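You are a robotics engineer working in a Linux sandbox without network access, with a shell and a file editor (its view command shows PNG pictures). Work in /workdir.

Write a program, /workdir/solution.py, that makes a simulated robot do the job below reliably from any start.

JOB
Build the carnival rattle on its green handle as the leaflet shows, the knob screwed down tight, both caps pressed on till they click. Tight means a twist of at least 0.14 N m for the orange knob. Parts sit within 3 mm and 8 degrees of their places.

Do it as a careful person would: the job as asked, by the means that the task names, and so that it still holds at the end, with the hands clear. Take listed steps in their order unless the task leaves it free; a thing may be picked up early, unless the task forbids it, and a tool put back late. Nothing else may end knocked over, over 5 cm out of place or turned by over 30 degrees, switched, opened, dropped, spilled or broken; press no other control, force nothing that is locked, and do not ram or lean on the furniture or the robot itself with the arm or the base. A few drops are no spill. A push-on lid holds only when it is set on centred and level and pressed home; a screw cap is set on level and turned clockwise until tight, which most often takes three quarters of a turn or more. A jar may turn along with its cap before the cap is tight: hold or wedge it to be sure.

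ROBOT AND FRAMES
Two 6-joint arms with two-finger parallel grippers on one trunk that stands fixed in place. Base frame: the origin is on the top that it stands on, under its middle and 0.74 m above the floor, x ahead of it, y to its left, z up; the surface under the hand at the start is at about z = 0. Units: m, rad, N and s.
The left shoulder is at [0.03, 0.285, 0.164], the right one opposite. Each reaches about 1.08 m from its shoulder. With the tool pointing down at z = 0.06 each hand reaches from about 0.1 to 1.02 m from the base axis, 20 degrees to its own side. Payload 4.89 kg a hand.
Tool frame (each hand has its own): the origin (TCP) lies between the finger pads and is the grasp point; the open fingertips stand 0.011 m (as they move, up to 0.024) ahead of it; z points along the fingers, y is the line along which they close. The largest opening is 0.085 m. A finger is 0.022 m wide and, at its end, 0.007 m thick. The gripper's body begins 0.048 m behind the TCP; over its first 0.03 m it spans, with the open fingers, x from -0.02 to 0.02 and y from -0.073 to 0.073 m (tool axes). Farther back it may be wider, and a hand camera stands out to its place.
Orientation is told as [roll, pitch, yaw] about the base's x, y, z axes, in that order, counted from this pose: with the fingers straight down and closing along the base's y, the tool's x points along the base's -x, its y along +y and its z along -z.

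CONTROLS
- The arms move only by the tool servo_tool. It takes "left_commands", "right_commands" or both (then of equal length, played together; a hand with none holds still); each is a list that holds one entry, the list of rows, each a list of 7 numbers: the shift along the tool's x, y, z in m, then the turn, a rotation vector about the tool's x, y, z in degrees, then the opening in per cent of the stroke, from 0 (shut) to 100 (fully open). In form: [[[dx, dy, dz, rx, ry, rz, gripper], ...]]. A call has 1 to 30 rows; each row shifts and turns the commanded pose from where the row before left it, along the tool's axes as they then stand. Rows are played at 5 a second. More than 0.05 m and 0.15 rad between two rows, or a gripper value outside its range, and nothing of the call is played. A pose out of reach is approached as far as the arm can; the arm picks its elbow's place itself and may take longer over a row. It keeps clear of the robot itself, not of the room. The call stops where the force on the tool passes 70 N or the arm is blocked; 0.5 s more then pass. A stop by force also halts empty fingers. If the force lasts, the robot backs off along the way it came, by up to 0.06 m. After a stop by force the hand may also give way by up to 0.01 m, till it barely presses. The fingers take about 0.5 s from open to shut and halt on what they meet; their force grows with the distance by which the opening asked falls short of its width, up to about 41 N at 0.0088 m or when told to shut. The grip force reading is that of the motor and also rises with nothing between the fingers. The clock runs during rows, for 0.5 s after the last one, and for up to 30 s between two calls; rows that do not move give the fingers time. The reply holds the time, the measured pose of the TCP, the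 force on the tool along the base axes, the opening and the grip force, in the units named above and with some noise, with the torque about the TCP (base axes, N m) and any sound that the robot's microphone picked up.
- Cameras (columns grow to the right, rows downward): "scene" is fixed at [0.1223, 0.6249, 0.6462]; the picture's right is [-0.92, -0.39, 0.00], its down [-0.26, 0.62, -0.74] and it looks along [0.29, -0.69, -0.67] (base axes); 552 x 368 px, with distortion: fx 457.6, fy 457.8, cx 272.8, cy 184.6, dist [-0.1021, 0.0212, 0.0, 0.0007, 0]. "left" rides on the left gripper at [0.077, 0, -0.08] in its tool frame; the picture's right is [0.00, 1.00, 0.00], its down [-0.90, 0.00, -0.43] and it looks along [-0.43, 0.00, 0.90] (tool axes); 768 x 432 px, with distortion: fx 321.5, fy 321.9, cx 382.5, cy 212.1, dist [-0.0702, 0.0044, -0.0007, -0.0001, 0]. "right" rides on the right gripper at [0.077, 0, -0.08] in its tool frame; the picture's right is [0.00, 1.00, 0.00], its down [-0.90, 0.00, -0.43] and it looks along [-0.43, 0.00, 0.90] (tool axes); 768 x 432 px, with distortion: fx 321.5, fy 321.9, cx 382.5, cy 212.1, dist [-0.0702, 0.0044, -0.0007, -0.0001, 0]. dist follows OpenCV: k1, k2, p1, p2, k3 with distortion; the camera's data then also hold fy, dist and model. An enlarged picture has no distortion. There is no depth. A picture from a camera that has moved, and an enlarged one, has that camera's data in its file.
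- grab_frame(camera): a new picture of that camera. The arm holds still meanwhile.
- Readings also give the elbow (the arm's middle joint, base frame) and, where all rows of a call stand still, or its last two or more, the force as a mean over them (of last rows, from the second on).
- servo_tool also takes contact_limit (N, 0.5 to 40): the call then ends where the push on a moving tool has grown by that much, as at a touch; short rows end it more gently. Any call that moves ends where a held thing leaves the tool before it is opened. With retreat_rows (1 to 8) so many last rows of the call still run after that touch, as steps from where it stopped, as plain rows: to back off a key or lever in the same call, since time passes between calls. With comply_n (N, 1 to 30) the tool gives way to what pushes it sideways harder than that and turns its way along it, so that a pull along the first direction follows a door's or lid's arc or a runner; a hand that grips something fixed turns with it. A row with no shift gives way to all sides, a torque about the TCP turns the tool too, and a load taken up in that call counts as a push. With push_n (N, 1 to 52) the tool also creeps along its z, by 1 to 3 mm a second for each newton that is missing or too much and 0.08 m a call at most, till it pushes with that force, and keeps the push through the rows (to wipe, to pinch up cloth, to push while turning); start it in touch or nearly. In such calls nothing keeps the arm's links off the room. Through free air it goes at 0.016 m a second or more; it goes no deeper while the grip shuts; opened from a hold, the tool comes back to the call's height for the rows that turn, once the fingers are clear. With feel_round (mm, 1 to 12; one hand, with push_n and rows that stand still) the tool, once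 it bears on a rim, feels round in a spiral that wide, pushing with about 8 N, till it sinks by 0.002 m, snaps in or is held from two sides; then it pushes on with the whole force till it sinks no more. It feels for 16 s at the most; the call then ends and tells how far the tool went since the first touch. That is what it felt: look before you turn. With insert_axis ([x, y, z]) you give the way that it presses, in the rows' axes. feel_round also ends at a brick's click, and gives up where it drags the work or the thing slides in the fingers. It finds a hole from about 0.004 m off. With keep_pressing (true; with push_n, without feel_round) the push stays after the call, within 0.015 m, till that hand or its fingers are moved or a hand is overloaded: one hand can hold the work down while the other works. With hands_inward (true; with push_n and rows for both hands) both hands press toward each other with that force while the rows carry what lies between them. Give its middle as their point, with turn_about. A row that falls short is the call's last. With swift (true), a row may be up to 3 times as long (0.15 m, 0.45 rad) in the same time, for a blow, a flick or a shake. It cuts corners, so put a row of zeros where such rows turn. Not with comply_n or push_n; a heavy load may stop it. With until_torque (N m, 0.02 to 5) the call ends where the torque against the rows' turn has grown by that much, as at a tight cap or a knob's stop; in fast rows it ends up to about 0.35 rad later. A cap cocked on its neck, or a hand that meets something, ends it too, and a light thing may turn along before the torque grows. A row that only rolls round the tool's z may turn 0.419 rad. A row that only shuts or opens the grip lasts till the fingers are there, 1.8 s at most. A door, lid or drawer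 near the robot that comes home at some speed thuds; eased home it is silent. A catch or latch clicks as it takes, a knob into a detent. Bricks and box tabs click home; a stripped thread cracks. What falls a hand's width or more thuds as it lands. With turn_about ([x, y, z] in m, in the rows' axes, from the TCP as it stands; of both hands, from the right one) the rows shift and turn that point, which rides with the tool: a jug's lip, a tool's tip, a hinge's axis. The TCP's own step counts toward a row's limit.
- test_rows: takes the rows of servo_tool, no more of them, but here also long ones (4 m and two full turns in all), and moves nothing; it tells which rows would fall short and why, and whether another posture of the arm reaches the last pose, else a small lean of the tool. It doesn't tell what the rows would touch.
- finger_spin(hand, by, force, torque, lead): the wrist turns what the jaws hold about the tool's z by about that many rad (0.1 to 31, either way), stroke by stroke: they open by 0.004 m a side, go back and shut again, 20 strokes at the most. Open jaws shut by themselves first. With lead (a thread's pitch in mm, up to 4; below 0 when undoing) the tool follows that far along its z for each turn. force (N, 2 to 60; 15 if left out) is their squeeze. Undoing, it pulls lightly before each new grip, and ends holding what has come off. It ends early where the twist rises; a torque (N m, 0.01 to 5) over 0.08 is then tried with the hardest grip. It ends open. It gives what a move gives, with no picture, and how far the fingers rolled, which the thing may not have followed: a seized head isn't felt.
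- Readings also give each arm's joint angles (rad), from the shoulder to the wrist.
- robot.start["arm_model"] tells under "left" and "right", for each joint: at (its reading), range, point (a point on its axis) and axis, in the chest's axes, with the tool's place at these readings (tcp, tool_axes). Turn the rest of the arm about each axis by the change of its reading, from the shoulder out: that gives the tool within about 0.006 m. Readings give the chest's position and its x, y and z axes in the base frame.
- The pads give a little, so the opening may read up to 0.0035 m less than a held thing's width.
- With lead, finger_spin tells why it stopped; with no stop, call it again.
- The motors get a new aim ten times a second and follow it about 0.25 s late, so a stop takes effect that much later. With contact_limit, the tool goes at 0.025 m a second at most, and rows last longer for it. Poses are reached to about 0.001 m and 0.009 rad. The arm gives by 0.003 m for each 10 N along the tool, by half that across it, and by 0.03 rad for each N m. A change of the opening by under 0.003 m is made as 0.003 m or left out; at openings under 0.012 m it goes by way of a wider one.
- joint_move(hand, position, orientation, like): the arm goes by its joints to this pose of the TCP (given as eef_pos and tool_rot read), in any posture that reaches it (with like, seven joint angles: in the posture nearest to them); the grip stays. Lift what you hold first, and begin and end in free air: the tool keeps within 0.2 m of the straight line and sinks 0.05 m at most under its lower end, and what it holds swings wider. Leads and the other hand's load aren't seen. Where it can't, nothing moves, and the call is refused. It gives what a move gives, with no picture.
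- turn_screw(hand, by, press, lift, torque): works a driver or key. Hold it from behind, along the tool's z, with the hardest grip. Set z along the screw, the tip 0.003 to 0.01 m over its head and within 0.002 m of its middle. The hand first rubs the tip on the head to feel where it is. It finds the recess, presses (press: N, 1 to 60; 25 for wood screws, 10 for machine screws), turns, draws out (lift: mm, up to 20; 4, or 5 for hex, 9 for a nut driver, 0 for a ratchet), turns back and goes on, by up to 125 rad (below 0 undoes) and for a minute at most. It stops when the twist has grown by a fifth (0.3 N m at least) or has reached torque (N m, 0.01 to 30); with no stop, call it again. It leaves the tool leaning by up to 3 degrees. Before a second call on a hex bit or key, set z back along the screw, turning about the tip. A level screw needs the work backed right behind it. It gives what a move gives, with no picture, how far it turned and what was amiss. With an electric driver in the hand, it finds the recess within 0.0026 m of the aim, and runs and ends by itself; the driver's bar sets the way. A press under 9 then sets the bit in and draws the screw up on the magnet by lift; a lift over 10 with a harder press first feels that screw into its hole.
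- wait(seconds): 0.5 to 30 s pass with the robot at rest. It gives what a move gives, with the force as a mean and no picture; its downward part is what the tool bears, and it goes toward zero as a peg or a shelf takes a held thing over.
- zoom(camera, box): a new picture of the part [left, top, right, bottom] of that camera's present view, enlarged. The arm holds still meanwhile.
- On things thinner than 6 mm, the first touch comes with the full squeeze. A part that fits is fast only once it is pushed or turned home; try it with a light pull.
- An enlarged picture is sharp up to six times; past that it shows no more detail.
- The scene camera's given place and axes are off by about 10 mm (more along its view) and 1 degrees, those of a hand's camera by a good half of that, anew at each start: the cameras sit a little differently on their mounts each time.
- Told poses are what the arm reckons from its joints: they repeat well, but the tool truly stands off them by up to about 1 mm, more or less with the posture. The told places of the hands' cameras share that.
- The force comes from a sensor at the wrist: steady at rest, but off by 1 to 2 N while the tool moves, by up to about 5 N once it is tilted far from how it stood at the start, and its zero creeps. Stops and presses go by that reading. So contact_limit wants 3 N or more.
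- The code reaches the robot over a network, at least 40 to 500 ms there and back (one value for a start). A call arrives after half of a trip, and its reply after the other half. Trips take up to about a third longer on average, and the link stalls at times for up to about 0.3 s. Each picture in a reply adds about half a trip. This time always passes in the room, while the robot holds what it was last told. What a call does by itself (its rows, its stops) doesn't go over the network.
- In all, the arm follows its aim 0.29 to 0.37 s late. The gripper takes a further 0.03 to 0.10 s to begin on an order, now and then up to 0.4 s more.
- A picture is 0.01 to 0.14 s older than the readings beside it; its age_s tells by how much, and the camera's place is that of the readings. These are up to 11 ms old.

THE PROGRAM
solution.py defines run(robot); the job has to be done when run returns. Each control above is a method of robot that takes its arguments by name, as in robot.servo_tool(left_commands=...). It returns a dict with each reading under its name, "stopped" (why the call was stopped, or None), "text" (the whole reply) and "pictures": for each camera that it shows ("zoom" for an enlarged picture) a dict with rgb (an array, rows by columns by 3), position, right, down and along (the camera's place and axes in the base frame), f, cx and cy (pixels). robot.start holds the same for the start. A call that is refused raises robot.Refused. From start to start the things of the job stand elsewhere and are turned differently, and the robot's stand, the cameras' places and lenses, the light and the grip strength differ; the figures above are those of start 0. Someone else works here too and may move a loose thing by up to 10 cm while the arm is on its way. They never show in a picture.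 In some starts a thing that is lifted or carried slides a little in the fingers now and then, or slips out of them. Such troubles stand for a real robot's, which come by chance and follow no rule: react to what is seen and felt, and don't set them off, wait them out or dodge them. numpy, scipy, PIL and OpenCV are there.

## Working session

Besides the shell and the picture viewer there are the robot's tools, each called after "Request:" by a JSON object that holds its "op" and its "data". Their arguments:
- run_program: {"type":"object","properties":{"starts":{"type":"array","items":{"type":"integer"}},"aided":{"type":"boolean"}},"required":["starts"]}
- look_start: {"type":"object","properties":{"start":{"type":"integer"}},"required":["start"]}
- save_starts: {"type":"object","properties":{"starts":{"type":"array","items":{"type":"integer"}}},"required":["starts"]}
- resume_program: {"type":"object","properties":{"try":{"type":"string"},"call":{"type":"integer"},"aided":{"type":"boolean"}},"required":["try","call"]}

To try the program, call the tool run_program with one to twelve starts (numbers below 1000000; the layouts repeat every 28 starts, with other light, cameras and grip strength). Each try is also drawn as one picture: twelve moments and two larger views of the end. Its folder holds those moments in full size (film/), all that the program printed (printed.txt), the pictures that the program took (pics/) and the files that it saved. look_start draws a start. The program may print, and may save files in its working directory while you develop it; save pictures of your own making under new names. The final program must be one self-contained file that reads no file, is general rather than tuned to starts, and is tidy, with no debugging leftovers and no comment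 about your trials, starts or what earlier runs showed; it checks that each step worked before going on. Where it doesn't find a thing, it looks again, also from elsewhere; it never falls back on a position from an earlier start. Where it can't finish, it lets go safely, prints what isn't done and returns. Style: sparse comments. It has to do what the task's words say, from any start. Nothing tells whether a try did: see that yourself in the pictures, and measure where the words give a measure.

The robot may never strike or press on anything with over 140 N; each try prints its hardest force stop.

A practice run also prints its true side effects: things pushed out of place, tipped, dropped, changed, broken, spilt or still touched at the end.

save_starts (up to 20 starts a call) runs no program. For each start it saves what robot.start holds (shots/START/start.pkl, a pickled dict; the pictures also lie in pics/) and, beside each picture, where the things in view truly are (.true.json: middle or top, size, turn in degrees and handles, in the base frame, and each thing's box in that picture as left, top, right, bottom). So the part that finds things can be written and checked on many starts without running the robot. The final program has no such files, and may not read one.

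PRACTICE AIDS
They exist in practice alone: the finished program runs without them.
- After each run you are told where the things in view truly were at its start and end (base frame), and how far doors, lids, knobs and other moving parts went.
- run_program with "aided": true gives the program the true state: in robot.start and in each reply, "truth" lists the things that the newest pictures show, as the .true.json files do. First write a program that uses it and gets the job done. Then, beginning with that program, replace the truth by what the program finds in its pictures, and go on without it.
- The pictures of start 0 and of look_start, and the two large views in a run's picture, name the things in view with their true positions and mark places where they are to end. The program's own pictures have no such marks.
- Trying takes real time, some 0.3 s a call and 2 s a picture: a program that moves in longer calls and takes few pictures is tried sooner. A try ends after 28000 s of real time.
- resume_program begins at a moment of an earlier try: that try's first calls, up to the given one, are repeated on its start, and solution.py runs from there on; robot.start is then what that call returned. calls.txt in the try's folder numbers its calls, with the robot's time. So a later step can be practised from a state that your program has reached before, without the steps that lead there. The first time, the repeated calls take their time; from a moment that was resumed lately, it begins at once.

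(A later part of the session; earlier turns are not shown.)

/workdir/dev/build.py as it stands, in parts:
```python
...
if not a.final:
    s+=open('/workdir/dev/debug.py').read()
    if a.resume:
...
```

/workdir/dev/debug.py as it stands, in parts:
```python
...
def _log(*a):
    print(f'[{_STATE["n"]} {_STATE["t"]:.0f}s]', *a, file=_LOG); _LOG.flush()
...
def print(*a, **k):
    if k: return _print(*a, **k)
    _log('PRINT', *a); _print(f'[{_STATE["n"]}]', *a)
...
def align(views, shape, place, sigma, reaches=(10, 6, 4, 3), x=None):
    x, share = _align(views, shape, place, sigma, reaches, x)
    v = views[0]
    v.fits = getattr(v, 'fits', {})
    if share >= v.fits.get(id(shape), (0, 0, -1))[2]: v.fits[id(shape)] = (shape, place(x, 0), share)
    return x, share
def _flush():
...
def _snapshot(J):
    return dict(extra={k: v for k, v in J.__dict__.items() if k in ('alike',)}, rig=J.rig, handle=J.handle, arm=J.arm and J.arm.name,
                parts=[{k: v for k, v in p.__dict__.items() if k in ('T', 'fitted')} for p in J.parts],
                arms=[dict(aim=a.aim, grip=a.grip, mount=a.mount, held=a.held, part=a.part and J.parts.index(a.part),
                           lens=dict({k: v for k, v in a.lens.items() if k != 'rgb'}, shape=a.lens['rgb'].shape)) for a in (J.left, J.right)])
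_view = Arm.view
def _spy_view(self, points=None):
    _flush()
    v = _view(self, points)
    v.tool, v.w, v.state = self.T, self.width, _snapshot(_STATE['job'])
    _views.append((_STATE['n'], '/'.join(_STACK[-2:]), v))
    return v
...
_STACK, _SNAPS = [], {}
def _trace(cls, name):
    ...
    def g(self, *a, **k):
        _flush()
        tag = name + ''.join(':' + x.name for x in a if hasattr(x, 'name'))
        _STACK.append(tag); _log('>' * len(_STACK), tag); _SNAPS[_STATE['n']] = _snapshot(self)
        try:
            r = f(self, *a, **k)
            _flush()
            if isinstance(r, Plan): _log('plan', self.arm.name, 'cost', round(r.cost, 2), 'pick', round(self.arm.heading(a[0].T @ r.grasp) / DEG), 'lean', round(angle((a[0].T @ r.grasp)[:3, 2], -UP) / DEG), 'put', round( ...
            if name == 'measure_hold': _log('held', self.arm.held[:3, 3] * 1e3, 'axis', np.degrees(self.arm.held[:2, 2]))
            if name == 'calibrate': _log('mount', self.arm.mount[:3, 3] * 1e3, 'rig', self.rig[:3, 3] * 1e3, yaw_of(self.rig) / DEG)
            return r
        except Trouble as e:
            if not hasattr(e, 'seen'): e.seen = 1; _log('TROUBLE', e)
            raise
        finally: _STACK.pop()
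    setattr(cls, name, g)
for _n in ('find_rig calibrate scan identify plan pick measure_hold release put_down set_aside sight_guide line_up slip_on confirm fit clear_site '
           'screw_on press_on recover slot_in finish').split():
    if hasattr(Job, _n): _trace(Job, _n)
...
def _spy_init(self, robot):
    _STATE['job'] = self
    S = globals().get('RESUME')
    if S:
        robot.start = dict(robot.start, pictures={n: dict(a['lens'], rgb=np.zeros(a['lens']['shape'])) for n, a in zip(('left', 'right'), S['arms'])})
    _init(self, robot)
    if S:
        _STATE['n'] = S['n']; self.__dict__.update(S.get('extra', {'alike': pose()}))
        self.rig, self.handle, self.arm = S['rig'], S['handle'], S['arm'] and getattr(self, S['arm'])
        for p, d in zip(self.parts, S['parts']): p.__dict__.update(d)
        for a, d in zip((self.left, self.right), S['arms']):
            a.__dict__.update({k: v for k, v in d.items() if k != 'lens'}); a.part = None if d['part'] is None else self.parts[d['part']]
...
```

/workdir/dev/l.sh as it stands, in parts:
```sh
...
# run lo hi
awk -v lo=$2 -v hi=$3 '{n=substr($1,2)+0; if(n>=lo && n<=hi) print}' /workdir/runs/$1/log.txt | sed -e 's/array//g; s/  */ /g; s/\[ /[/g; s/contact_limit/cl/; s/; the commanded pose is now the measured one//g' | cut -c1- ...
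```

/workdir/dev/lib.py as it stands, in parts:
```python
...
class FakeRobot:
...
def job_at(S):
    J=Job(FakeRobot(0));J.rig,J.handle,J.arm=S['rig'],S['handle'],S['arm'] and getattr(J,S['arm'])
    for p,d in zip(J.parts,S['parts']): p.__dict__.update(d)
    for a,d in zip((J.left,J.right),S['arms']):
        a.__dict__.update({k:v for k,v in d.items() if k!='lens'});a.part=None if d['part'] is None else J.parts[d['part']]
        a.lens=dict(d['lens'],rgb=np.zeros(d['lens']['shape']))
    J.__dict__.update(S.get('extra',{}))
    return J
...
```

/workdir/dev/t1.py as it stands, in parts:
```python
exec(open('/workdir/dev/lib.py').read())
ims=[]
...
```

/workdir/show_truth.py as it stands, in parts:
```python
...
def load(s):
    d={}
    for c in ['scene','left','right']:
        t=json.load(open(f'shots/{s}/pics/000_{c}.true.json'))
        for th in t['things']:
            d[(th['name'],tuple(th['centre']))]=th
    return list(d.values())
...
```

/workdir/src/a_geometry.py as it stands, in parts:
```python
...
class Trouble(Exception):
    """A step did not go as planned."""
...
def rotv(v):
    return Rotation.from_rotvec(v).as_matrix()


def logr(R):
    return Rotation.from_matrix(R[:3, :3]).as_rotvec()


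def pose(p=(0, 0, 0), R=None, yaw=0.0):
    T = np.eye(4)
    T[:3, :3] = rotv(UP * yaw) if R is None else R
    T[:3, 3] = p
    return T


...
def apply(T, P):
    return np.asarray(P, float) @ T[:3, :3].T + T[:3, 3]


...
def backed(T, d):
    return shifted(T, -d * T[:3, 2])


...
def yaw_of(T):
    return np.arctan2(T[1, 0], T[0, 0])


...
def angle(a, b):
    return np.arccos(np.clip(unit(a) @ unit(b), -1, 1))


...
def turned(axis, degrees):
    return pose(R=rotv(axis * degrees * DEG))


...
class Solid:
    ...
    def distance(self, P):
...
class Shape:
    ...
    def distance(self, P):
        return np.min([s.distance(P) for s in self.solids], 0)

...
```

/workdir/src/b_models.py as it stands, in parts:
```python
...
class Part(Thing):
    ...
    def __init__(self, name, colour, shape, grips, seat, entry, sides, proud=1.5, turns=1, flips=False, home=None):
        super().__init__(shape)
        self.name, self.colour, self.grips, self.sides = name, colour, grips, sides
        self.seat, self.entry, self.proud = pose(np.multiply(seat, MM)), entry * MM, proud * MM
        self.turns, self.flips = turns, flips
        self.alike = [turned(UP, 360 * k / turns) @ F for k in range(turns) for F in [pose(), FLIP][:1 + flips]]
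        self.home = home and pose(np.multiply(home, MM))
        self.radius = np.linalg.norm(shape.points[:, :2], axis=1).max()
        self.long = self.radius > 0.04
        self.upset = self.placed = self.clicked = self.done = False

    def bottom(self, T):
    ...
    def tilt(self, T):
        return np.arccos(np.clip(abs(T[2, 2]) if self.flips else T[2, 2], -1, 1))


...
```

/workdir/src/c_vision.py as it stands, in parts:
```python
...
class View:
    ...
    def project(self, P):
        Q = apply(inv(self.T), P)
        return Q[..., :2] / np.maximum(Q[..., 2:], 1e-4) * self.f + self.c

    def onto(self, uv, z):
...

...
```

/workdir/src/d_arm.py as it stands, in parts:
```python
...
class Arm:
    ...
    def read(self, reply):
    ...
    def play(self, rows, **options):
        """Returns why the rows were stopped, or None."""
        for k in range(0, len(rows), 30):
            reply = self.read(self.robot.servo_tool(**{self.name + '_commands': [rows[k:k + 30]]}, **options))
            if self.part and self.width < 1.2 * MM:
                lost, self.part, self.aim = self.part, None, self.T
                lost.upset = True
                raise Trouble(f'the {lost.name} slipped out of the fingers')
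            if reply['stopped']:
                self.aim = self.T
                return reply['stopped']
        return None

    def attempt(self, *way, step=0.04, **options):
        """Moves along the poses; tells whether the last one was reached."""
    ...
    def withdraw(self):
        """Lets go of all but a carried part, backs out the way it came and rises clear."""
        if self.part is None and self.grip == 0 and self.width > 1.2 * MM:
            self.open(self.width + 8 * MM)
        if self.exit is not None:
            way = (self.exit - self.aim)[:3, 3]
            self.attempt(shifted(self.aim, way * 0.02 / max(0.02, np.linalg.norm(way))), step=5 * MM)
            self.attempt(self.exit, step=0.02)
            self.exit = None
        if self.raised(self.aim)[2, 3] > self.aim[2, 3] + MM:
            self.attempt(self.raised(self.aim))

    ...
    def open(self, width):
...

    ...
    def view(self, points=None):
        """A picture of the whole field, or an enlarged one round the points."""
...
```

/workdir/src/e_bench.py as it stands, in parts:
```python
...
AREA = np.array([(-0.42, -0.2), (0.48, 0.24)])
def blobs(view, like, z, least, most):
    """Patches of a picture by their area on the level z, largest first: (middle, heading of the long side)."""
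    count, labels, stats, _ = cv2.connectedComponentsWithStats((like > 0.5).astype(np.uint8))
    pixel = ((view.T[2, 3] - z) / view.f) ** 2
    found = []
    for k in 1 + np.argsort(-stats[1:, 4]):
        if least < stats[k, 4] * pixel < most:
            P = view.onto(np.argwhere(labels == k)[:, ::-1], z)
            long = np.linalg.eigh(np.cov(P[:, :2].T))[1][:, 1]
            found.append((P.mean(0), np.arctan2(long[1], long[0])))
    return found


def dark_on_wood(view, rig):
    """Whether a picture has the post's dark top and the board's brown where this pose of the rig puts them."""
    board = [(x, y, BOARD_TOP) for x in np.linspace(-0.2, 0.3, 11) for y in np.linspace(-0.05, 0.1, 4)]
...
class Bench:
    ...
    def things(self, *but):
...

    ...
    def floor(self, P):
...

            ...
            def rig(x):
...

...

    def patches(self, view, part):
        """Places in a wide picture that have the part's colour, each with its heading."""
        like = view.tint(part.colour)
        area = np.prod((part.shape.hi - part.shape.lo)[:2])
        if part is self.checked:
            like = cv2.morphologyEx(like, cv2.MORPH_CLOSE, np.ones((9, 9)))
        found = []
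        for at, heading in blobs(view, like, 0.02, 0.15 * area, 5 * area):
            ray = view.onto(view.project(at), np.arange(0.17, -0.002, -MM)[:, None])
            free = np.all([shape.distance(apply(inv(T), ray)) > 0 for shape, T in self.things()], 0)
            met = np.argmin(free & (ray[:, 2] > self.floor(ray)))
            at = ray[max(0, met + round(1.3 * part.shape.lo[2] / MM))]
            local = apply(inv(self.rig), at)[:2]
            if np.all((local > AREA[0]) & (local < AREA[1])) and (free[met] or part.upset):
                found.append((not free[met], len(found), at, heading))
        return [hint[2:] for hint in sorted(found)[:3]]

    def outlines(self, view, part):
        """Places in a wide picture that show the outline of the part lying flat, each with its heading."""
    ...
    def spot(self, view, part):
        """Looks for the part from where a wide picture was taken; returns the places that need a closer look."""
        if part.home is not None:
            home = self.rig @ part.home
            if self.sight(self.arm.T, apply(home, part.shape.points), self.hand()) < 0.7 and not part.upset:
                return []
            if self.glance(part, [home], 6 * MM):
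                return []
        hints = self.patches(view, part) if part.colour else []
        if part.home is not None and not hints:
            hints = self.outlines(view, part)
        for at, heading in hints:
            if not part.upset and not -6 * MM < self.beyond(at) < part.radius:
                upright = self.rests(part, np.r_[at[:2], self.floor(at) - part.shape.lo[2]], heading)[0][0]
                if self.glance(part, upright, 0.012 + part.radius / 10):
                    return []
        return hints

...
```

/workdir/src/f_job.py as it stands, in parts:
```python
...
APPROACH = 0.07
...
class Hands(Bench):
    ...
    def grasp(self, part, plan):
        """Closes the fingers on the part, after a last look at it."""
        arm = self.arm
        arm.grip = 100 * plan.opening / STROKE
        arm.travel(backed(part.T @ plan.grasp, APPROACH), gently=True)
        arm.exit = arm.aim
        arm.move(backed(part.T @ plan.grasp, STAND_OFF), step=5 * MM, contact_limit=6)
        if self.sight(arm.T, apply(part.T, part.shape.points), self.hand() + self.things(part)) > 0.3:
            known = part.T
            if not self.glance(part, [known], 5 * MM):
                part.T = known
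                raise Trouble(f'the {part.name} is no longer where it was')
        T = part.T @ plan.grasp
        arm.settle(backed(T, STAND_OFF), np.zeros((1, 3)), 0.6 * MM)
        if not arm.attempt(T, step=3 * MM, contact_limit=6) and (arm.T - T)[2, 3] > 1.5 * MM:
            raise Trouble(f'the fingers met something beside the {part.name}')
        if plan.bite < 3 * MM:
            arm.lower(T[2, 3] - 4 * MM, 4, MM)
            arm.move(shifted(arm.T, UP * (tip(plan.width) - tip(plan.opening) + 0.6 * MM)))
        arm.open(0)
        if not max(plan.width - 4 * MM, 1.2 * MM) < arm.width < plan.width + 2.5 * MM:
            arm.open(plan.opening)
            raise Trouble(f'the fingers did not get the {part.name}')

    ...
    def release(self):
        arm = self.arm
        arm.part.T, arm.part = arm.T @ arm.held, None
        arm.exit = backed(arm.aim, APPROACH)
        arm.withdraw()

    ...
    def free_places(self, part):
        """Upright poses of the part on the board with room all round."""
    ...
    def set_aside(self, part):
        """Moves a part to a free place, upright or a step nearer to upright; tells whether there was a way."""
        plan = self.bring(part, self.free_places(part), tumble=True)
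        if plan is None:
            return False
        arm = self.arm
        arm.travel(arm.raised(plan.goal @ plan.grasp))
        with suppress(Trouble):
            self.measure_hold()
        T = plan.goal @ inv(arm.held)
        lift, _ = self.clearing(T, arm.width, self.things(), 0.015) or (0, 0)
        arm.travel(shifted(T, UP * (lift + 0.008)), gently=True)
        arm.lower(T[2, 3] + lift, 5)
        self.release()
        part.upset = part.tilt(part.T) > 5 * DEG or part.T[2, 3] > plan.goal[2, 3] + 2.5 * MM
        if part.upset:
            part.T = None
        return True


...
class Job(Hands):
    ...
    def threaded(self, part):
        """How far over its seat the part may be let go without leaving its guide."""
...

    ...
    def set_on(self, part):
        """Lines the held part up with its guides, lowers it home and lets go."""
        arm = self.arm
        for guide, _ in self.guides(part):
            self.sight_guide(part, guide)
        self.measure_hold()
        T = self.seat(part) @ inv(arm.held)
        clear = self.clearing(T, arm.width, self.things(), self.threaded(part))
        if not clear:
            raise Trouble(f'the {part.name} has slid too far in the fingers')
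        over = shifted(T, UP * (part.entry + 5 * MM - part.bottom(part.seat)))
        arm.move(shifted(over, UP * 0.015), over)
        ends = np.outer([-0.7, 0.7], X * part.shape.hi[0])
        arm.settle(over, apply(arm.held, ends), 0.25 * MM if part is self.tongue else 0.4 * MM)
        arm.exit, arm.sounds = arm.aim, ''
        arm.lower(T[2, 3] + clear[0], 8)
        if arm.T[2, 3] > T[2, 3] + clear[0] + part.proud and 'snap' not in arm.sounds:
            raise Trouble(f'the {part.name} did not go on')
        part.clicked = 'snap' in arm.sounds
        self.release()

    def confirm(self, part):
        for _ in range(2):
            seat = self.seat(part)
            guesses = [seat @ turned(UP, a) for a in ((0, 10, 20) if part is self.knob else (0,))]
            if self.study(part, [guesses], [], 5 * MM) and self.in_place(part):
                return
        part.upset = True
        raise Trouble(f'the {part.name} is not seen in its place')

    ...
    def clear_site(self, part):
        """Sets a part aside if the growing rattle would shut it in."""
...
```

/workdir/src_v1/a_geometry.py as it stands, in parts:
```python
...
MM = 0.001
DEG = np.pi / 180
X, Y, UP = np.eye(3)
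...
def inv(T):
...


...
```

```bash
cd /workdir && python3 - <<'EOF'
def sub(p, *pairs):
    s=open(p).read()
    for a,b in pairs:
        assert a in s, (p,a)
        s=s.replace(a,b)
    open(p,'w').write(s)
sub('src/d_arm.py',
("""            way = (self.exit - self.aim)[:3, 3]
""","""            way = self.exit - self.aim[:3, 3]
"""),
("self.attempt(self.exit, step=0.02)","self.attempt(pose(self.exit, self.aim[:3, :3]), step=0.02)"),
("""                lost, self.part, self.aim = self.part, None, self.T
                lost.upset = True
                raise Trouble(f'the {lost.name} slipped out of the fingers')
""","""                part, self.part, self.aim = self.part, None, self.T
                part.fell = self.T @ self.held
                raise Trouble(f'the {part.name} slipped out of the fingers')
"""))
sub('src/b_models.py',("        self.upset = self.placed = self.clicked = self.done = False\n","        self.fell = None\n        self.placed = self.clicked = self.done = False\n"))
sub('src/f_job.py',
("        arm.exit = arm.aim\n","        arm.exit = arm.aim[:3, 3]\n"),
("arm.exit = backed(arm.aim, APPROACH)","arm.exit = backed(arm.aim, APPROACH)[:3, 3]"),
("arm.exit, arm.sounds = arm.aim, ''","arm.exit, arm.sounds = arm.aim[:3, 3], ''"),
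("""        part.upset = part.tilt(part.T) > 5 * DEG or part.T[2, 3] > plan.goal[2, 3] + 2.5 * MM
        if part.upset:
            part.T = None
""","""        part.fell = None
        if part.tilt(part.T) > 5 * DEG or part.T[2, 3] > plan.goal[2, 3] + 2.5 * MM:
            part.fell, part.T = part.T, None
"""),
("        part.upset = True\n","        part.fell = seat\n"))
sub('src/e_bench.py',
("""        found = []
        for at, heading in blobs(view, like, 0.02, 0.15 * area, 5 * area):
            ray = view.onto(view.project(at), np.arange(0.17, -0.002, -MM)[:, None])
            free = np.all([shape.distance(apply(inv(T), ray)) > 0 for shape, T in self.things()], 0)
            met = np.argmin(free & (ray[:, 2] > self.floor(ray)))
            at = ray[max(0, met + round(1.3 * part.shape.lo[2] / MM))]
            local = apply(inv(self.rig), at)[:2]
            if np.all((local > AREA[0]) & (local < AREA[1])) and (free[met] or part.upset):
                found.append((not free[met], len(found), at, heading))
        return [hint[2:] for hint in sorted(found)[:3]]
""","""        found = []
        for at, heading in blobs(view, like, 0.02, 0.15 * area, 5 * area):
            at, on_thing = self.landing(part, view.T[:3, 3], at)
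            local = apply(inv(self.rig), at)[:2]
            if np.all((local > AREA[0]) & (local < AREA[1])) and (part.fell is not None or not on_thing):
                found.append((on_thing, len(found), at, heading))
        return [hint[2:] for hint in sorted(found)[:3]]
"""),
('''    def patches(self''','''    def landing(self, part, eye, through):
        """Where on a ray the part would lie, and whether on some thing rather than on the board or the table."""
        ray = eye + np.outer(np.arange(0.17, -0.002, -MM) - eye[2], (through - eye) / (through - eye)[2])
        free = np.all([shape.distance(apply(inv(T), ray)) > 0 for shape, T in self.things()], 0)
        met = np.argmin(free & (ray[:, 2] > self.floor(ray)))
        return ray[max(0, met + round(1.3 * part.shape.lo[2] / MM))], not free[met]

    def patches(self'''),
("< 0.7 and not part.upset:","< 0.7 and part.fell is None:"),
("""        if part.home is not None and not hints:
            hints = self.outlines(view, part)
        for at, heading in hints:
            if not part.upset and not -6 * MM""","""        if part.home is not None and not hints:
            hints = self.outlines(view, part)
        if part.fell is not None:
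            under = self.landing(part, part.fell[:3, 3] + UP, part.fell[:3, 3])[0], yaw_of(part.fell)
            return hints[:1] + [under] + hints[1:]
        for at, heading in hints:
            if not -6 * MM"""))

sub('dev/debug.py',
("""    return dict(extra={k: v for k, v in J.__dict__.items() if k in ('alike',)}, rig=J.rig, handle=J.handle, arm=J.arm and J.arm.name,
                parts=[{k: v for k, v in p.__dict__.items() if k in ('T', 'fitted')} for p in J.parts],
                arms=[dict(aim=a.aim, grip=a.grip,""","""    return dict(rig=J.rig, spindle=J.spindle.T, post=J.post.T, arm=J.arm and J.arm.name,
                parts=[{k: v for k, v in p.__dict__.items() if k in ('T', 'fell', 'placed', 'clicked', 'done')} for p in J.parts],
                arms=[dict(aim=a.aim, exit=a.exit, grip=a.grip,"""),
("""            if isinstance(r, Plan): _log('plan', self.arm.name, 'cost', round(r.cost, 2), 'pick', round(self.arm.heading(a[0].T @ r.grasp) / DEG), 'lean', round(angle((a[0].T @ r.grasp)[:3, 2], -UP) / DEG), 'put', round(self.arm.heading(r.goal @ r.grasp) / DEG), 'open', r.opening - r.width)
""","""            if name == 'plan' and r:
                ends = [(round(self.arm.heading(T @ r.grasp) / DEG), round(angle((T @ r.grasp)[:3, 2], -UP) / DEG)) for T in (a[0].T, r.goal) if T is not None]
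                _log('plan', self.arm.name, 'cost', round(r.cost, 2), 'heading/lean', ends, 'tilt', round(a[0].tilt(r.goal) / DEG), 'bite', round(r.bite / MM, 1), 'open', round((r.opening - r.width) / MM))
            if name in ('study', 'glance'): _log(name, a[0].name, (apply(inv(self.rig), a[0].T[:3, 3]) * 1e3, np.degrees(logr(inv(self.rig) @ a[0].T)).round(1), round(a[0].tilt(a[0].T) / DEG)) if r else None)
"""),
("""('find_rig calibrate scan identify plan pick measure_hold release put_down set_aside sight_guide line_up slip_on confirm fit clear_site '
           'screw_on press_on recover slot_in finish')""","""('find_rig calibrate scan glance study plan grasp measure_hold release set_aside sight_guide set_on confirm fit clear_site '
           'tighten press_home hand_over finish')"""),
("""self.__dict__.update(S.get('extra', {'alike': pose()}))
        self.rig, self.handle, self.arm = S['rig'], S['handle'],""","""self.build = self.assemble
        self.rig, self.spindle.T, self.post.T, self.arm = S['rig'], S['spindle'], S['post'],"""),
("""    v = views[0]
    v.fits = getattr(v, 'fits', {})
    if share >= v.fits.get(id(shape), (0, 0, -1))[2]: v.fits[id(shape)] = (shape, place(x, 0), share)
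""","""    for v in views:
        v.fits = getattr(v, 'fits', {})
        if share >= v.fits.get(id(shape), (0, 0, -1))[2]: v.fits[id(shape)] = (shape, place(x, 0), share)
"""),
("""def _spy_view(self, points=None):
    _flush()
""","""def _spy_view(self, points=None):
    if not (_STACK and _STACK[-1].startswith('study')): _flush()
"""))
sub('dev/lib.py',("J.rig,J.handle,J.arm=S['rig'],S['handle'],","J.rig,J.spindle.T,J.post.T,J.arm=S['rig'],S.get('spindle',S.get('handle')),S.get('post',S['rig']),"))
EOF
cat > dev/plan1.py <<'EOF'
exec(open('/workdir/dev/lib.py').read())
sys.path.insert(0,'/workdir');from show_truth import load
NAMES=dict(zip(['blue side plate','yellow cog','purple slotted block','thin wooden tongue','red checked side plate','white washer','orange knob'],range(7)))
def world(n):
    J=Job(FakeRobot(n));T=load(n);ref=[t for t in T if t['name']=='thin wooden tongue']
    H=np.array(ref[0]['centre'][:2])+[-0.13,0.055] if ref else np.array([t for t in T if t['name']=='red checked side plate'][0]['centre'][:2])+[-0.13,0.243]
    J.rig=J.spindle.T=J.post.T=pose([*H,0],yaw=-np.pi/2);k=7
    for t in T:
        if t['name']=='pink cap': p=J.parts[k];k+=1
        elif t['name'] in NAMES: p=J.parts[NAMES[t['name']]]
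        else: continue
        ax=Y if abs(t['centre'][0]-H[0]-.19)<.01 else -X
        p.T=pose(t['centre'],rotv(ax*t['tilt']*DEG)@rotv(UP*t['yaw']*DEG))
    for p in J.parts:
        if p.home is not None: p.T=J.rig@p.home
    J.use=lambda a:setattr(J,'arm',a);J.arm=J.left;J.locate=lambda p:None
    for a in(J.left,J.right): a.reaches=lambda w:True
    return J
def desc(J,p,plan):
    if not plan: return 'NONE'
    return f'{J.arm.name[0]}'+'>'.join(f'{J.arm.heading(T@plan.grasp)/DEG:.0f}/{angle((T@plan.grasp)[:3,2],-UP)/DEG:.0f}' for T in (p.T,plan.goal))+f' c{plan.cost:.1f} b{plan.bite*1e3:.1f}'
if __name__=='__main__':
  for n in map(int,sys.argv[1:]):
    J=world(n);out=[];t=time.time()
    def aside(p):
        plan=J.plan(p,J.free_places(p),tumble=True)
        out.append(f'ASIDE {p.name} {desc(J,p,plan)}'+(f' to {apply(inv(J.rig),plan.goal[:3,3])[:2]*1e3}' if plan else ''))
        if plan: p.T=plan.goal
        return bool(plan)
    J.set_aside=aside
    for p in J.parts:
        if not p.long and p.T is not None: J.clear_site(p)
    for p in J.parts:
        seat=J.seat(p)
        if p.T is not None:
            plan=J.plan(p,[seat@turned(UP,360*k/p.turns) for k in range(p.turns)],drop=J.threaded(p))
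            if plan is None or plan.cost>1.3 or len(sys.argv)<4: out.append(f'{p.name} {desc(J,p,plan)}')
        p.T=seat
    print(n,f'{time.time()-t:.0f}s',' | '.join(out),flush=True)
EOF
python3 dev/build.py; python3 dev/plan1.py 0 4
```

```text
1605 lines
0 14s blue plate l-90/0>-90/0 c0.3 b9.5 | cog r3/14>90/14 c1.1 b19.3 | block l-84/0>-90/0 c0.2 b16.0 | tongue r90/0>90/0 c0.5 b16.0 | checked plate r90/0>90/0 c0.6 b9.5 | washer r90/0>45/0 c1.8 b4.0 | knob r61/0>45/0 c0.1 b11.0 | first cap r-24/0>30/0 c0.7 b7.0 | second cap r146/6>0/6 c1.3 b6.5
4 20s ASIDE second cap r84/0>30/0 c1.5 b7.0 to [230.   0.] | blue plate l-90/0>-90/0 c0.3 b9.5 | cog l-50/0>-45/0 c0.1 b18.0 | block l-50/0>0/0 c0.2 b16.0 | tongue l-90/0>-90/0 c0.5 b16.0 | checked plate r90/0>90/0 c0.2 b9.5 | washer r0/0>45/0 c1.8 b4.0 | knob r155/6>45/6 c0.7 b11.3 | first cap r151/14>30/14 c1.9 b5.2 | second cap r45/0>15/0 c0.6 b7.0
```

```bash
cd /workdir && (python3 dev/plan1.py $(seq 0 13) > /tmp/p1.txt 2>&1 &  python3 dev/plan1.py $(seq 14 27) > /tmp/p2.txt 2>&1; wait); cat /tmp/p1.txt /tmp/p2.txt | sed -e 's/| washer [^|]*c1\.[0-9] b4.0//'
```

```text
0 15s washer r90/0>45/0 c1.8 b4.0
1 22s ASIDE first cap l-36/10>-60/10 c2.1 b5.1 to [230.  10.] 
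2 17s washer r0/0>45/0 c1.8 b4.0 | first cap l-131/14>-30/14 c1.8 b5.2
3 18s ASIDE knob r95/6>45/6 c2.0 b10.8 to [240. -10.]  | first cap l-109/6>-30/6 c1.5 b6.7
4 21s ASIDE second cap r84/0>30/0 c1.5 b7.0 to [230.   0.]  | first cap r151/14>30/14 c1.9 b5.2
5 15s washer r0/0>45/0 c1.8 b4.0 | first cap r61/14>45/14 c1.5 b5.8
6 12s washer r0/0>45/0 c1.8 b4.0
7 14s ASIDE knob r93/10>45/10 c0.7 b10.6 to [290. -10.] 
8 16s washer r0/0>45/0 c1.8 b4.0 | first cap r178/10>30/10 c1.8 b6.0
9 18s ASIDE cog l89/6>-45/6 c1.7 b18.7 to [-120.   20.]  | knob r4/21>45/21 c1.4 b9.5
10 17s ASIDE first cap r66/6>60/6 c0.3 b6.7 to [240.  10.] 
11 18s ASIDE first cap r91/6>30/6 c1.4 b5.9 to [250. -10.] 
12 15s washer r0/0>45/0 c1.8 b4.0 | knob l-178/21>-45/21 c1.4 b9.5
13 11s ASIDE knob l-61/0>-45/0 c0.8 b11.0 to [240. -10.] 
14 22s ASIDE first cap l-179/14>-60/14 c1.5 b5.2 to [-110.   40.]  | second cap r76/21>0/21 c2.0 b6.7
15 14s washer r0/0>45/0 c1.8 b4.0
16 23s ASIDE first cap l-174/14>-30/14 c1.5 b5.8 to [-150.    0.] | ASIDE second cap r111/0>45/0 c0.2 b7.0 to [230.  10.]  | knob r184/21>45/21 c1.8 b7.5
17 10s washer r0/0>45/0 c1.8 b4.0
18 17s ASIDE second cap r64/10>60/10 c1.2 b5.5 to [250.  40.] 
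19 10s washer r0/0>45/0 c1.8 b4.0
20 9s washer r0/0>45/0 c1.8 b4.0
21 22s ASIDE first cap r72/0>60/0 c0.1 b7.0 to [230.  10.] | ASIDE second cap r102/6>30/6 c0.8 b7.0 to [-110.  -10.] 
22 13s washer r0/0>45/0 c1.8 b4.0
23 18s ASIDE first cap l-61/6>-60/6 c0.8 b6.2 to [240. -10.]  | knob l-160/21>-45/21 c1.4 b9.5
24 9s washer r0/0>45/0 c1.8 b4.0
25 17s ASIDE first cap r63/10>45/10 c1.6 b5.5 to [-150.  -10.] 
26 18s ASIDE first cap r176/0>30/0 c0.6 b7.0 to [230.  10.] 
27 21s ASIDE first cap l-65/0>-30/0 c0.5 b7.0 to [-110.   40.]  | knob r166/21>45/21 c1.5 b8.5
```

Request:
{"op": "run_program", "data": {"starts": [0,2,4]}}

```text
start 0: the program ran to its end; ended at 678 s after 311 calls; force stops 0; side effects: none; picture: runs/019_start0/film.png
truly, at the start (base frame, m): blue side plate middle [0.368, 0.122, 0.04], turned -90.0 degrees; yellow cog middle [0.288, -0.091, 0.023], turned -177.0 degrees; purple slotted block middle [0.269, 0.228, 0.023], turned -84.0 degrees; thin wooden tongue middle [0.368, -0.07, 0.026], turned -90.0 degrees; red checked side plate middle [0.368, -0.258, 0.022], turned -90.0 degrees; white washer middle [0.298, -0.205, 0.021], turned -90.0 degrees; orange knob middle [0.319, -0.248, 0.02], turned 16.0 degrees; pink cap middle [0.347, 0.002, 0.017], turned 171.0 degrees; pink cap middle [0.316, 0.002, 0.017], turned 161.0 degrees; rattle leaflet middle [0.549, 0.009, 0.133], turned -92.0 degrees; rattle handle middle [0.238, -0.015, 0.082], turned -90.0 degrees
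truly, at the end (base frame, m): blue side plate middle [0.238, -0.073, 0.117], turned -90.0 degrees; yellow cog middle [0.238, -0.015, 0.114], turned -89.0 degrees; purple slotted block middle [0.238, -0.133, 0.114], turned -90.0 degrees; thin wooden tongue middle [0.239, -0.085, 0.113], turned -90.0 degrees; red checked side plate middle [0.238, -0.073, 0.129], turned -90.0 degrees; white washer middle [0.238, -0.015, 0.134], turned -136.0 degrees; orange knob middle [0.238, -0.015, 0.147], turned 2.0 degrees; pink cap middle [0.228, -0.135, 0.139], turned 96.0 degrees; pink cap middle [0.249, -0.135, 0.139], turned 39.0 degrees; teal painting t-shirt middle [0.52, -0.564, 0.036], its own corners (two of the hem, then the upper outer ends) [[0.599, -0.56, 0.005], [0.527, -0.568, 0.005], [0.471, -0.466, 0.005], [0.575, -0.641, 0.005]], the middle of its top edge [0.436, -0.541, 0.009], 20% lying open; shirt basket middle [0.523, -0.555, 0.045], turned 90.0 degrees; folded teal t-shirt middle [0.263, -0.605, 0.031], turned -89.0 degrees; folded teal t-shirt middle [0.273, -0.601, 0.01], turned -91.0 degrees
[146] Trying again: the tongue did not go on
[311] end 678 s, cpu 27

start 2: the program ran to its end; ended at 653 s after 311 calls; force stops 0; side effects: none; picture: runs/019_start2/film.png
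truly, at the start (base frame, m): blue side plate middle [0.418, 0.172, 0.04], turned -90.0 degrees; yellow cog middle [0.288, 0.174, 0.023], turned -131.0 degrees; purple slotted block middle [0.479, -0.04, 0.019], turned -90.0 degrees; thin wooden tongue middle [0.418, -0.02, 0.026], turned -90.0 degrees; red checked side plate middle [0.418, -0.208, 0.022], turned -90.0 degrees; white washer middle [0.348, -0.155, 0.021], turned -90.0 degrees; orange knob middle [0.339, -0.083, 0.02], turned 52.0 degrees; pink cap middle [0.35, 0.056, 0.017], turned 154.0 degrees; pink cap middle [0.283, -0.21, 0.017], turned -90.0 degrees; rattle leaflet middle [0.617, 0.07, 0.133], turned -93.0 degrees; rattle handle middle [0.288, 0.035, 0.082], turned -90.0 degrees; rattle work board middle [0.343, -0.02, 0.05], turned -90.0 degrees; teal painting t-shirt middle [0.57, -0.514, 0.036], its own corners (two of the hem, then the upper outer ends) [[0.649, -0.51, 0.005], [0.577, -0.518, 0.005], [0.521, -0.416, 0.005], [0.625, -0.591, 0.005]], the middle of its top edge [0.486, -0.491, 0.009], 20% lying open; shirt basket middle [0.573, -0.505, 0.045], turned 90.0 degrees
truly, at the end (base frame, m): blue side plate middle [0.288, -0.023, 0.117], turned -90.0 degrees; yellow cog middle [0.288, 0.035, 0.114], turned -180.0 degrees; purple slotted block middle [0.288, -0.083, 0.114], turned -90.0 degrees; thin wooden tongue middle [0.288, -0.035, 0.113], turned -90.0 degrees; red checked side plate middle [0.288, -0.023, 0.129], turned -90.0 degrees; white washer middle [0.288, 0.035, 0.134], turned -65.0 degrees; orange knob middle [0.288, 0.035, 0.147], turned -59.0 degrees; pink cap middle [0.278, -0.085, 0.139], turned -70.0 degrees; pink cap middle [0.299, -0.085, 0.139], turned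 -136.0 degrees; folded teal t-shirt middle [0.313, -0.555, 0.031], turned -89.0 degrees; folded teal t-shirt middle [0.323, -0.551, 0.01], turned -91.0 degrees; teal painting t-shirt middle [0.57, -0.514, 0.036], its own corners (two of the hem, then the upper outer ends) [[0.649, -0.51, 0.005], [0.577, -0.518, 0.005], [0.521, -0.416, 0.005], [0.625, -0.591, 0.005]], the middle of its top edge [0.486, -0.491, 0.009], 20% lying open; red tape gun middle [0.187, -0.786, 0.029], turned 10.0 degrees; shirt basket middle [0.573, -0.505, 0.045], turned 90.0 degrees
[284] Trying again: the place for the second cap is not seen as it should be
[311] end 653 s, cpu 32

start 4: the program ran to its end; ended at 750 s after 328 calls; force stops 0; side effects: none; picture: runs/019_start4/film.png
truly, at the start (base frame, m): blue side plate middle [0.418, 0.172, 0.04], turned -90.0 degrees; yellow cog middle [0.256, 0.164, 0.023], turned -95.0 degrees; purple slotted block middle [0.273, 0.242, 0.023], turned -140.0 degrees; thin wooden tongue middle [0.418, -0.02, 0.026], turned -90.0 degrees; red checked side plate middle [0.418, -0.208, 0.022], turned -90.0 degrees; white washer middle [0.348, -0.155, 0.021], turned -90.0 degrees; orange knob middle [0.364, 0.009, 0.02], turned 80.0 degrees; pink cap middle [0.353, -0.054, 0.017], turned -14.0 degrees; pink cap middle [0.284, -0.045, 0.017], turned 54.0 degrees; rattle leaflet middle [0.6, 0.055, 0.133], turned -92.0 degrees; rattle handle middle [0.288, 0.035, 0.082], turned -90.0 degrees; rattle work board middle [0.343, -0.02, 0.05], turned -90.0 degrees
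truly, at the end (base frame, m): blue side plate middle [0.289, -0.022, 0.117], turned -90.0 degrees; yellow cog middle [0.288, 0.036, 0.114], turned -89.0 degrees; purple slotted block middle [0.289, -0.082, 0.114], turned -90.0 degrees; thin wooden tongue middle [0.289, -0.035, 0.113], turned -90.0 degrees; red checked side plate middle [0.289, -0.022, 0.13], turned -89.0 degrees; white washer middle [0.288, 0.036, 0.135], turned -44.0 degrees; orange knob middle [0.288, 0.036, 0.147], turned -30.0 degrees; pink cap middle [0.299, -0.084, 0.139], turned -144.0 degrees; pink cap middle [0.278, -0.084, 0.139], turned -8.0 degrees; folded teal t-shirt middle [0.313, -0.555, 0.031], turned -89.0 degrees; folded teal t-shirt middle [0.323, -0.551, 0.01], turned -91.0 degrees; teal painting t-shirt middle [0.57, -0.514, 0.036], its own corners (two of the hem, then the upper outer ends) [[0.649, -0.51, 0.005], [0.577, -0.518, 0.005], [0.521, -0.416, 0.005], [0.625, -0.591, 0.005]], the middle of its top edge [0.486, -0.491, 0.009], 20% lying open; red tape gun middle [0.187, -0.786, 0.029], turned 10.0 degrees; shirt basket middle [0.573, -0.505, 0.045], turned 90.0 degrees
[292] Trying again: the second cap is no longer where it was
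[328] end 750 s, cpu 31
```

```bash
cd /workdir && for s in 0 2 4; do echo == $s; grep -E "finge |snap|TROUBLE|study |held " runs/019_start$s/log.txt | sed -e 's/array//g; s/  */ /g; s/\[ /[/g' | sed -E "s/\{'hand[^}]*\}//; s/M \[[^]]*\]//" | cut -c1-210; done
```

```text
== 0
[40 63s] study block (([-241.51, 33.73, 22.14]), ([0.2, 0.1, 5.9]), 0)
[56 98s] held [-0.2 -0.08 16.43] axis [0.08 0.25]
[66 119s] study blue plate (([57.88, -0.05, 99.21]), ([0. , 0. , 0.4]), 0)
[81 155s] held [0.49 0.26 17.33] axis [13.73 0.06]
[91 176s] study cog (([0.12, 1. , 114.11]), ([0. , -0.1, -0. ]), 0)
[106 209s] held [0.08 0.02 16.41] axis [0.16 0.09]
[120 235s] study block (([119.24, -0.21, 114.9 ]), ([0.1, 0.1, 0.2]), 0)
[137 270s] held [12.27 0.25 17.06] axis [-5.78 0.25]
[146 288s] TROUBLE the tongue did not go on
[155 297s] held [12.39 0.32 15.8 ] axis [-7.22 0.37]
[165 317s] study tongue (([70.75, 0.7 , 113.76]), ([1. , 0.2, -0.7]), 1)
[181 346s] held [-20.32 0.1 16.54] axis [0.14 0.29]
[191 365s] study checked plate (([58.38, 0.4 , 129.33]), ([0.2, -0.1, -0.4]), 0)
[207 395s] held [0.35 0.25 22.56] axis [0.41 0.05]
[216 411s] study washer (([-0.12, 0.85, 134.07]), ([-0.1, -0.2, -0.5]), 0)
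[230 437s] held [-0.37 0.22 17.98] axis [0.61 0.16]
[239 453s] study knob (([0.82, 0.77, 149.06]), ([0.1, 0.1, 0.3]), 0)
[246 530s] finge r 0  p [237.7 -14.8 164.1] r [0.5 -0.7 -103.9] F [-0.5 0.5 1.8]  w 0.042 fingers rolled: 18.326 | strokes: 7
[247 551s] finge r 0  p [237.7 -14.8 164.1] r [-0.3 0.5 40.6] F [-0.5 0.9 1.5]  w 0.0417 the twist at the wrist rose to the torque asked for fingers rolled: 0.314 | strokes: 2 | stopped: the twist at the wrist 
[263 585s] held [-0.27 0.27 21.96] axis [-6.19 -0.18]
[275 604s] study first cap (([120.7 , 11.36, 139.81]), ([-0.3, -0.7, -0.6]), 1)
[278 614s] servo r 6 {'push_n': 20} p [249.6 -134.6 167.5] r [-0.2 -0.3 89.9] F [-2.2 -1.3 19.9]  w 0.0 heard: snap
[294 644s] held [-0.62 0.25 21.23] axis [0.12 0.04]
[305 661s] study second cap (([120.54, -9.32, 139.51]), ([-0.6, -1. , -0.4]), 1)
[308 671s] servo r 6 {'push_n': 20} p [228.1 -135. 167.6] r [0. 0.1 90.1] F [-4.6 -2.4 18.7]  w 0.0 heard: snap
== 2
[40 60s] study block (([75.3 , 191.08, 19.18]), ([-25.7, 0.2, 0.5]), 26)
[55 96s] held [0.33 0.03 16.18] axis [0.16 -0.04]
[67 120s] study blue plate (([58.03, -0.36, 99.42]), ([0.2, -0.2, 0. ]), 0)
[80 144s] held [-0.03 0.14 17.2 ] axis [-0.13 0.02]
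[94 170s] study cog None
[98 175s] study cog (([0.4 , 0.63, 114.35]), ([0.1, -0. , 0.2]), 0)
[112 200s] held [0.07 0.06 16.91] axis [-13.85 -0.21]
[122 218s] study block (([117.83, -1.17, 114.12]), ([-0.3, -0.2, 0.2]), 0)
[139 248s] held [-12.8 0.13 18. ] axis [0.52 0.1 ]
[151 268s] study tongue (([69.97, -0.4 , 113.41]), ([-0.1, 0. , -0.7]), 0)
[168 302s] held [0.21 0.02 16.6 ] axis [-0.12 -0.02]
[177 318s] study checked plate (([58.02, -0.34, 130.27]), ([0.2, -0.2, -0.2]), 0)
[191 343s] held [-0.34 0.06 22.38] axis [1.34 0.07]
[201 359s] study washer (([0.04, -0.17, 134.95]), ([-0.2, -0.3, -0.7]), 0)
[215 390s] held [-1.1 0.01 20.86] axis [-19.88 0.17]
[228 411s] study knob (([-0.34, -0.09, 149.9 ]), ([0.2, -0. , 29.4]), 0)
[235 487s] finge r 0  p [287.5 34.2 164.5] r [0.1 0.6 -104.6] F [0.1 0.9 0.2]  w 0.0415 fingers rolled: 18.326 | strokes: 7
[236 510s] finge r 0  p [287.8 34.5 164.5] r [-0.5 0. 94.5] F [0.2 0.2 0. ]  w 0.0415 the twist at the wrist rose to the torque asked for fingers rolled: 0.628 | strokes: 2 | stopped: the twist at the wrist ros
[252 538s] held [-0.05 0.05 20.98] axis [0.06 0.1 ]
[263 555s] study first cap (([119.58, 10.49, 140.39]), ([-0.1, 0.3, 0.8]), 0)
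[267 565s] servo r 6 {'push_n': 20} p [299. -84.1 167.9] r [-0.1 -0.3 90. ] F [-1. -1.5 21. ]  w 0.0 heard: snap
[284 604s] TROUBLE the place for the second cap is not seen as it should be
[288 606s] held [-4.98 0.17 21.26] axis [-5.72 0.18]
[302 628s] study second cap (([119.74, -10.11, 139.55]), ([-0.5, -0.1, 0.9]), 1)
[305 637s] servo l 6 {'push_n': 20} p [278. -85.2 167.8] r [0. 0. -89.7] F [-4.3 2.4 20.5]  w 0.0 heard: snap
== 4
[50 101s] held [6.43 -0.07 20.35] axis [0.12 -0.27]
[75 155s] held [-0.01 0.22 15.52] axis [0.17 -0.1 ]
[85 178s] study blue plate (([58.16, -0.09, 99.43]), ([0.2, 0.3, 0.3]), 0)
[98 203s] held [0.65 0.27 17.73] axis [-0.08 0.12]
[108 224s] study cog (([-0.05, -0.11, 114.15]), ([0.1, 0.2, 0. ]), 0)
[123 255s] held [0.02 0.23 17.29] axis [-0.02 0.38]
[136 279s] study block (([118.84, -0.68, 114.5 ]), ([0.5, 0.2, 0. ]), 0)
[153 311s] held [-12.89 0.28 18.51] axis [0.15 0.11]
[170 344s] study tongue (([71.22, 0.79, 113.66]), ([2.6, 0.2, -0.1]), 3)
[187 381s] held [0.18 -0.2 16.15] axis [-0.05 0.35]
[197 401s] study checked plate (([59.14, 0.47, 130.24]), ([0. , -0.2, 0.1]), 0)
[211 428s] held [-0.58 -0.12 22.72] axis [1.14 -0.12]
[221 446s] study washer (([1.81, 1.05, 134.96]), ([-0.4, -0.1, -0.4]), 0)
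[235 478s] held [-2.75 -0.12 18.21] axis [-5.06 -0.16]
[245 497s] study knob (([1.47, 0.46, 150.31]), ([-0.2, -0.3, -0.7]), 0)
[254 576s] finge r 0  p [287.9 34.4 165. ] r [0.9 -0.3 -105.9] F [0.9 -0.7 0.6]  w 0.0416 fingers rolled: 18.326 | strokes: 7
[255 598s] finge r 0  p [288. 34.2 164.9] r [-0.5 0. 41.4] F [1. -0.6 0.1]  w 0.0416 the twist at the wrist rose to the torque asked for fingers rolled: 0.332 | strokes: 2 | stopped: the twist at the wrist rose
[271 634s] held [0.34 -0.15 21.82] axis [-14.46 0.18]
[281 652s] study first cap (([120.23, 10.9 , 141.01]), ([2.4, -0.2, 0. ]), 2)
[285 663s] servo r 6 {'push_n': 20} p [299.6 -84.8 167.5] r [0. -0.2 90.2] F [-2.1 -2.8 19.3]  w 0.0 heard: snap
[292 679s] TROUBLE the second cap is no longer where it was
[311 714s] held [0.12 -0.12 20.42] axis [-0.01 -0.36]
[321 731s] study second cap (([120.3 , -9.48, 141.11]), ([-0.5, 0.2, -0.4]), 1)
[325 742s] servo r 6 {'push_n': 20} p [279.7 -84.5 167.6] r [-0.1 0.1 90. ] F [-2.9 -3.6 19.6]  w 0.0 heard: snap
```

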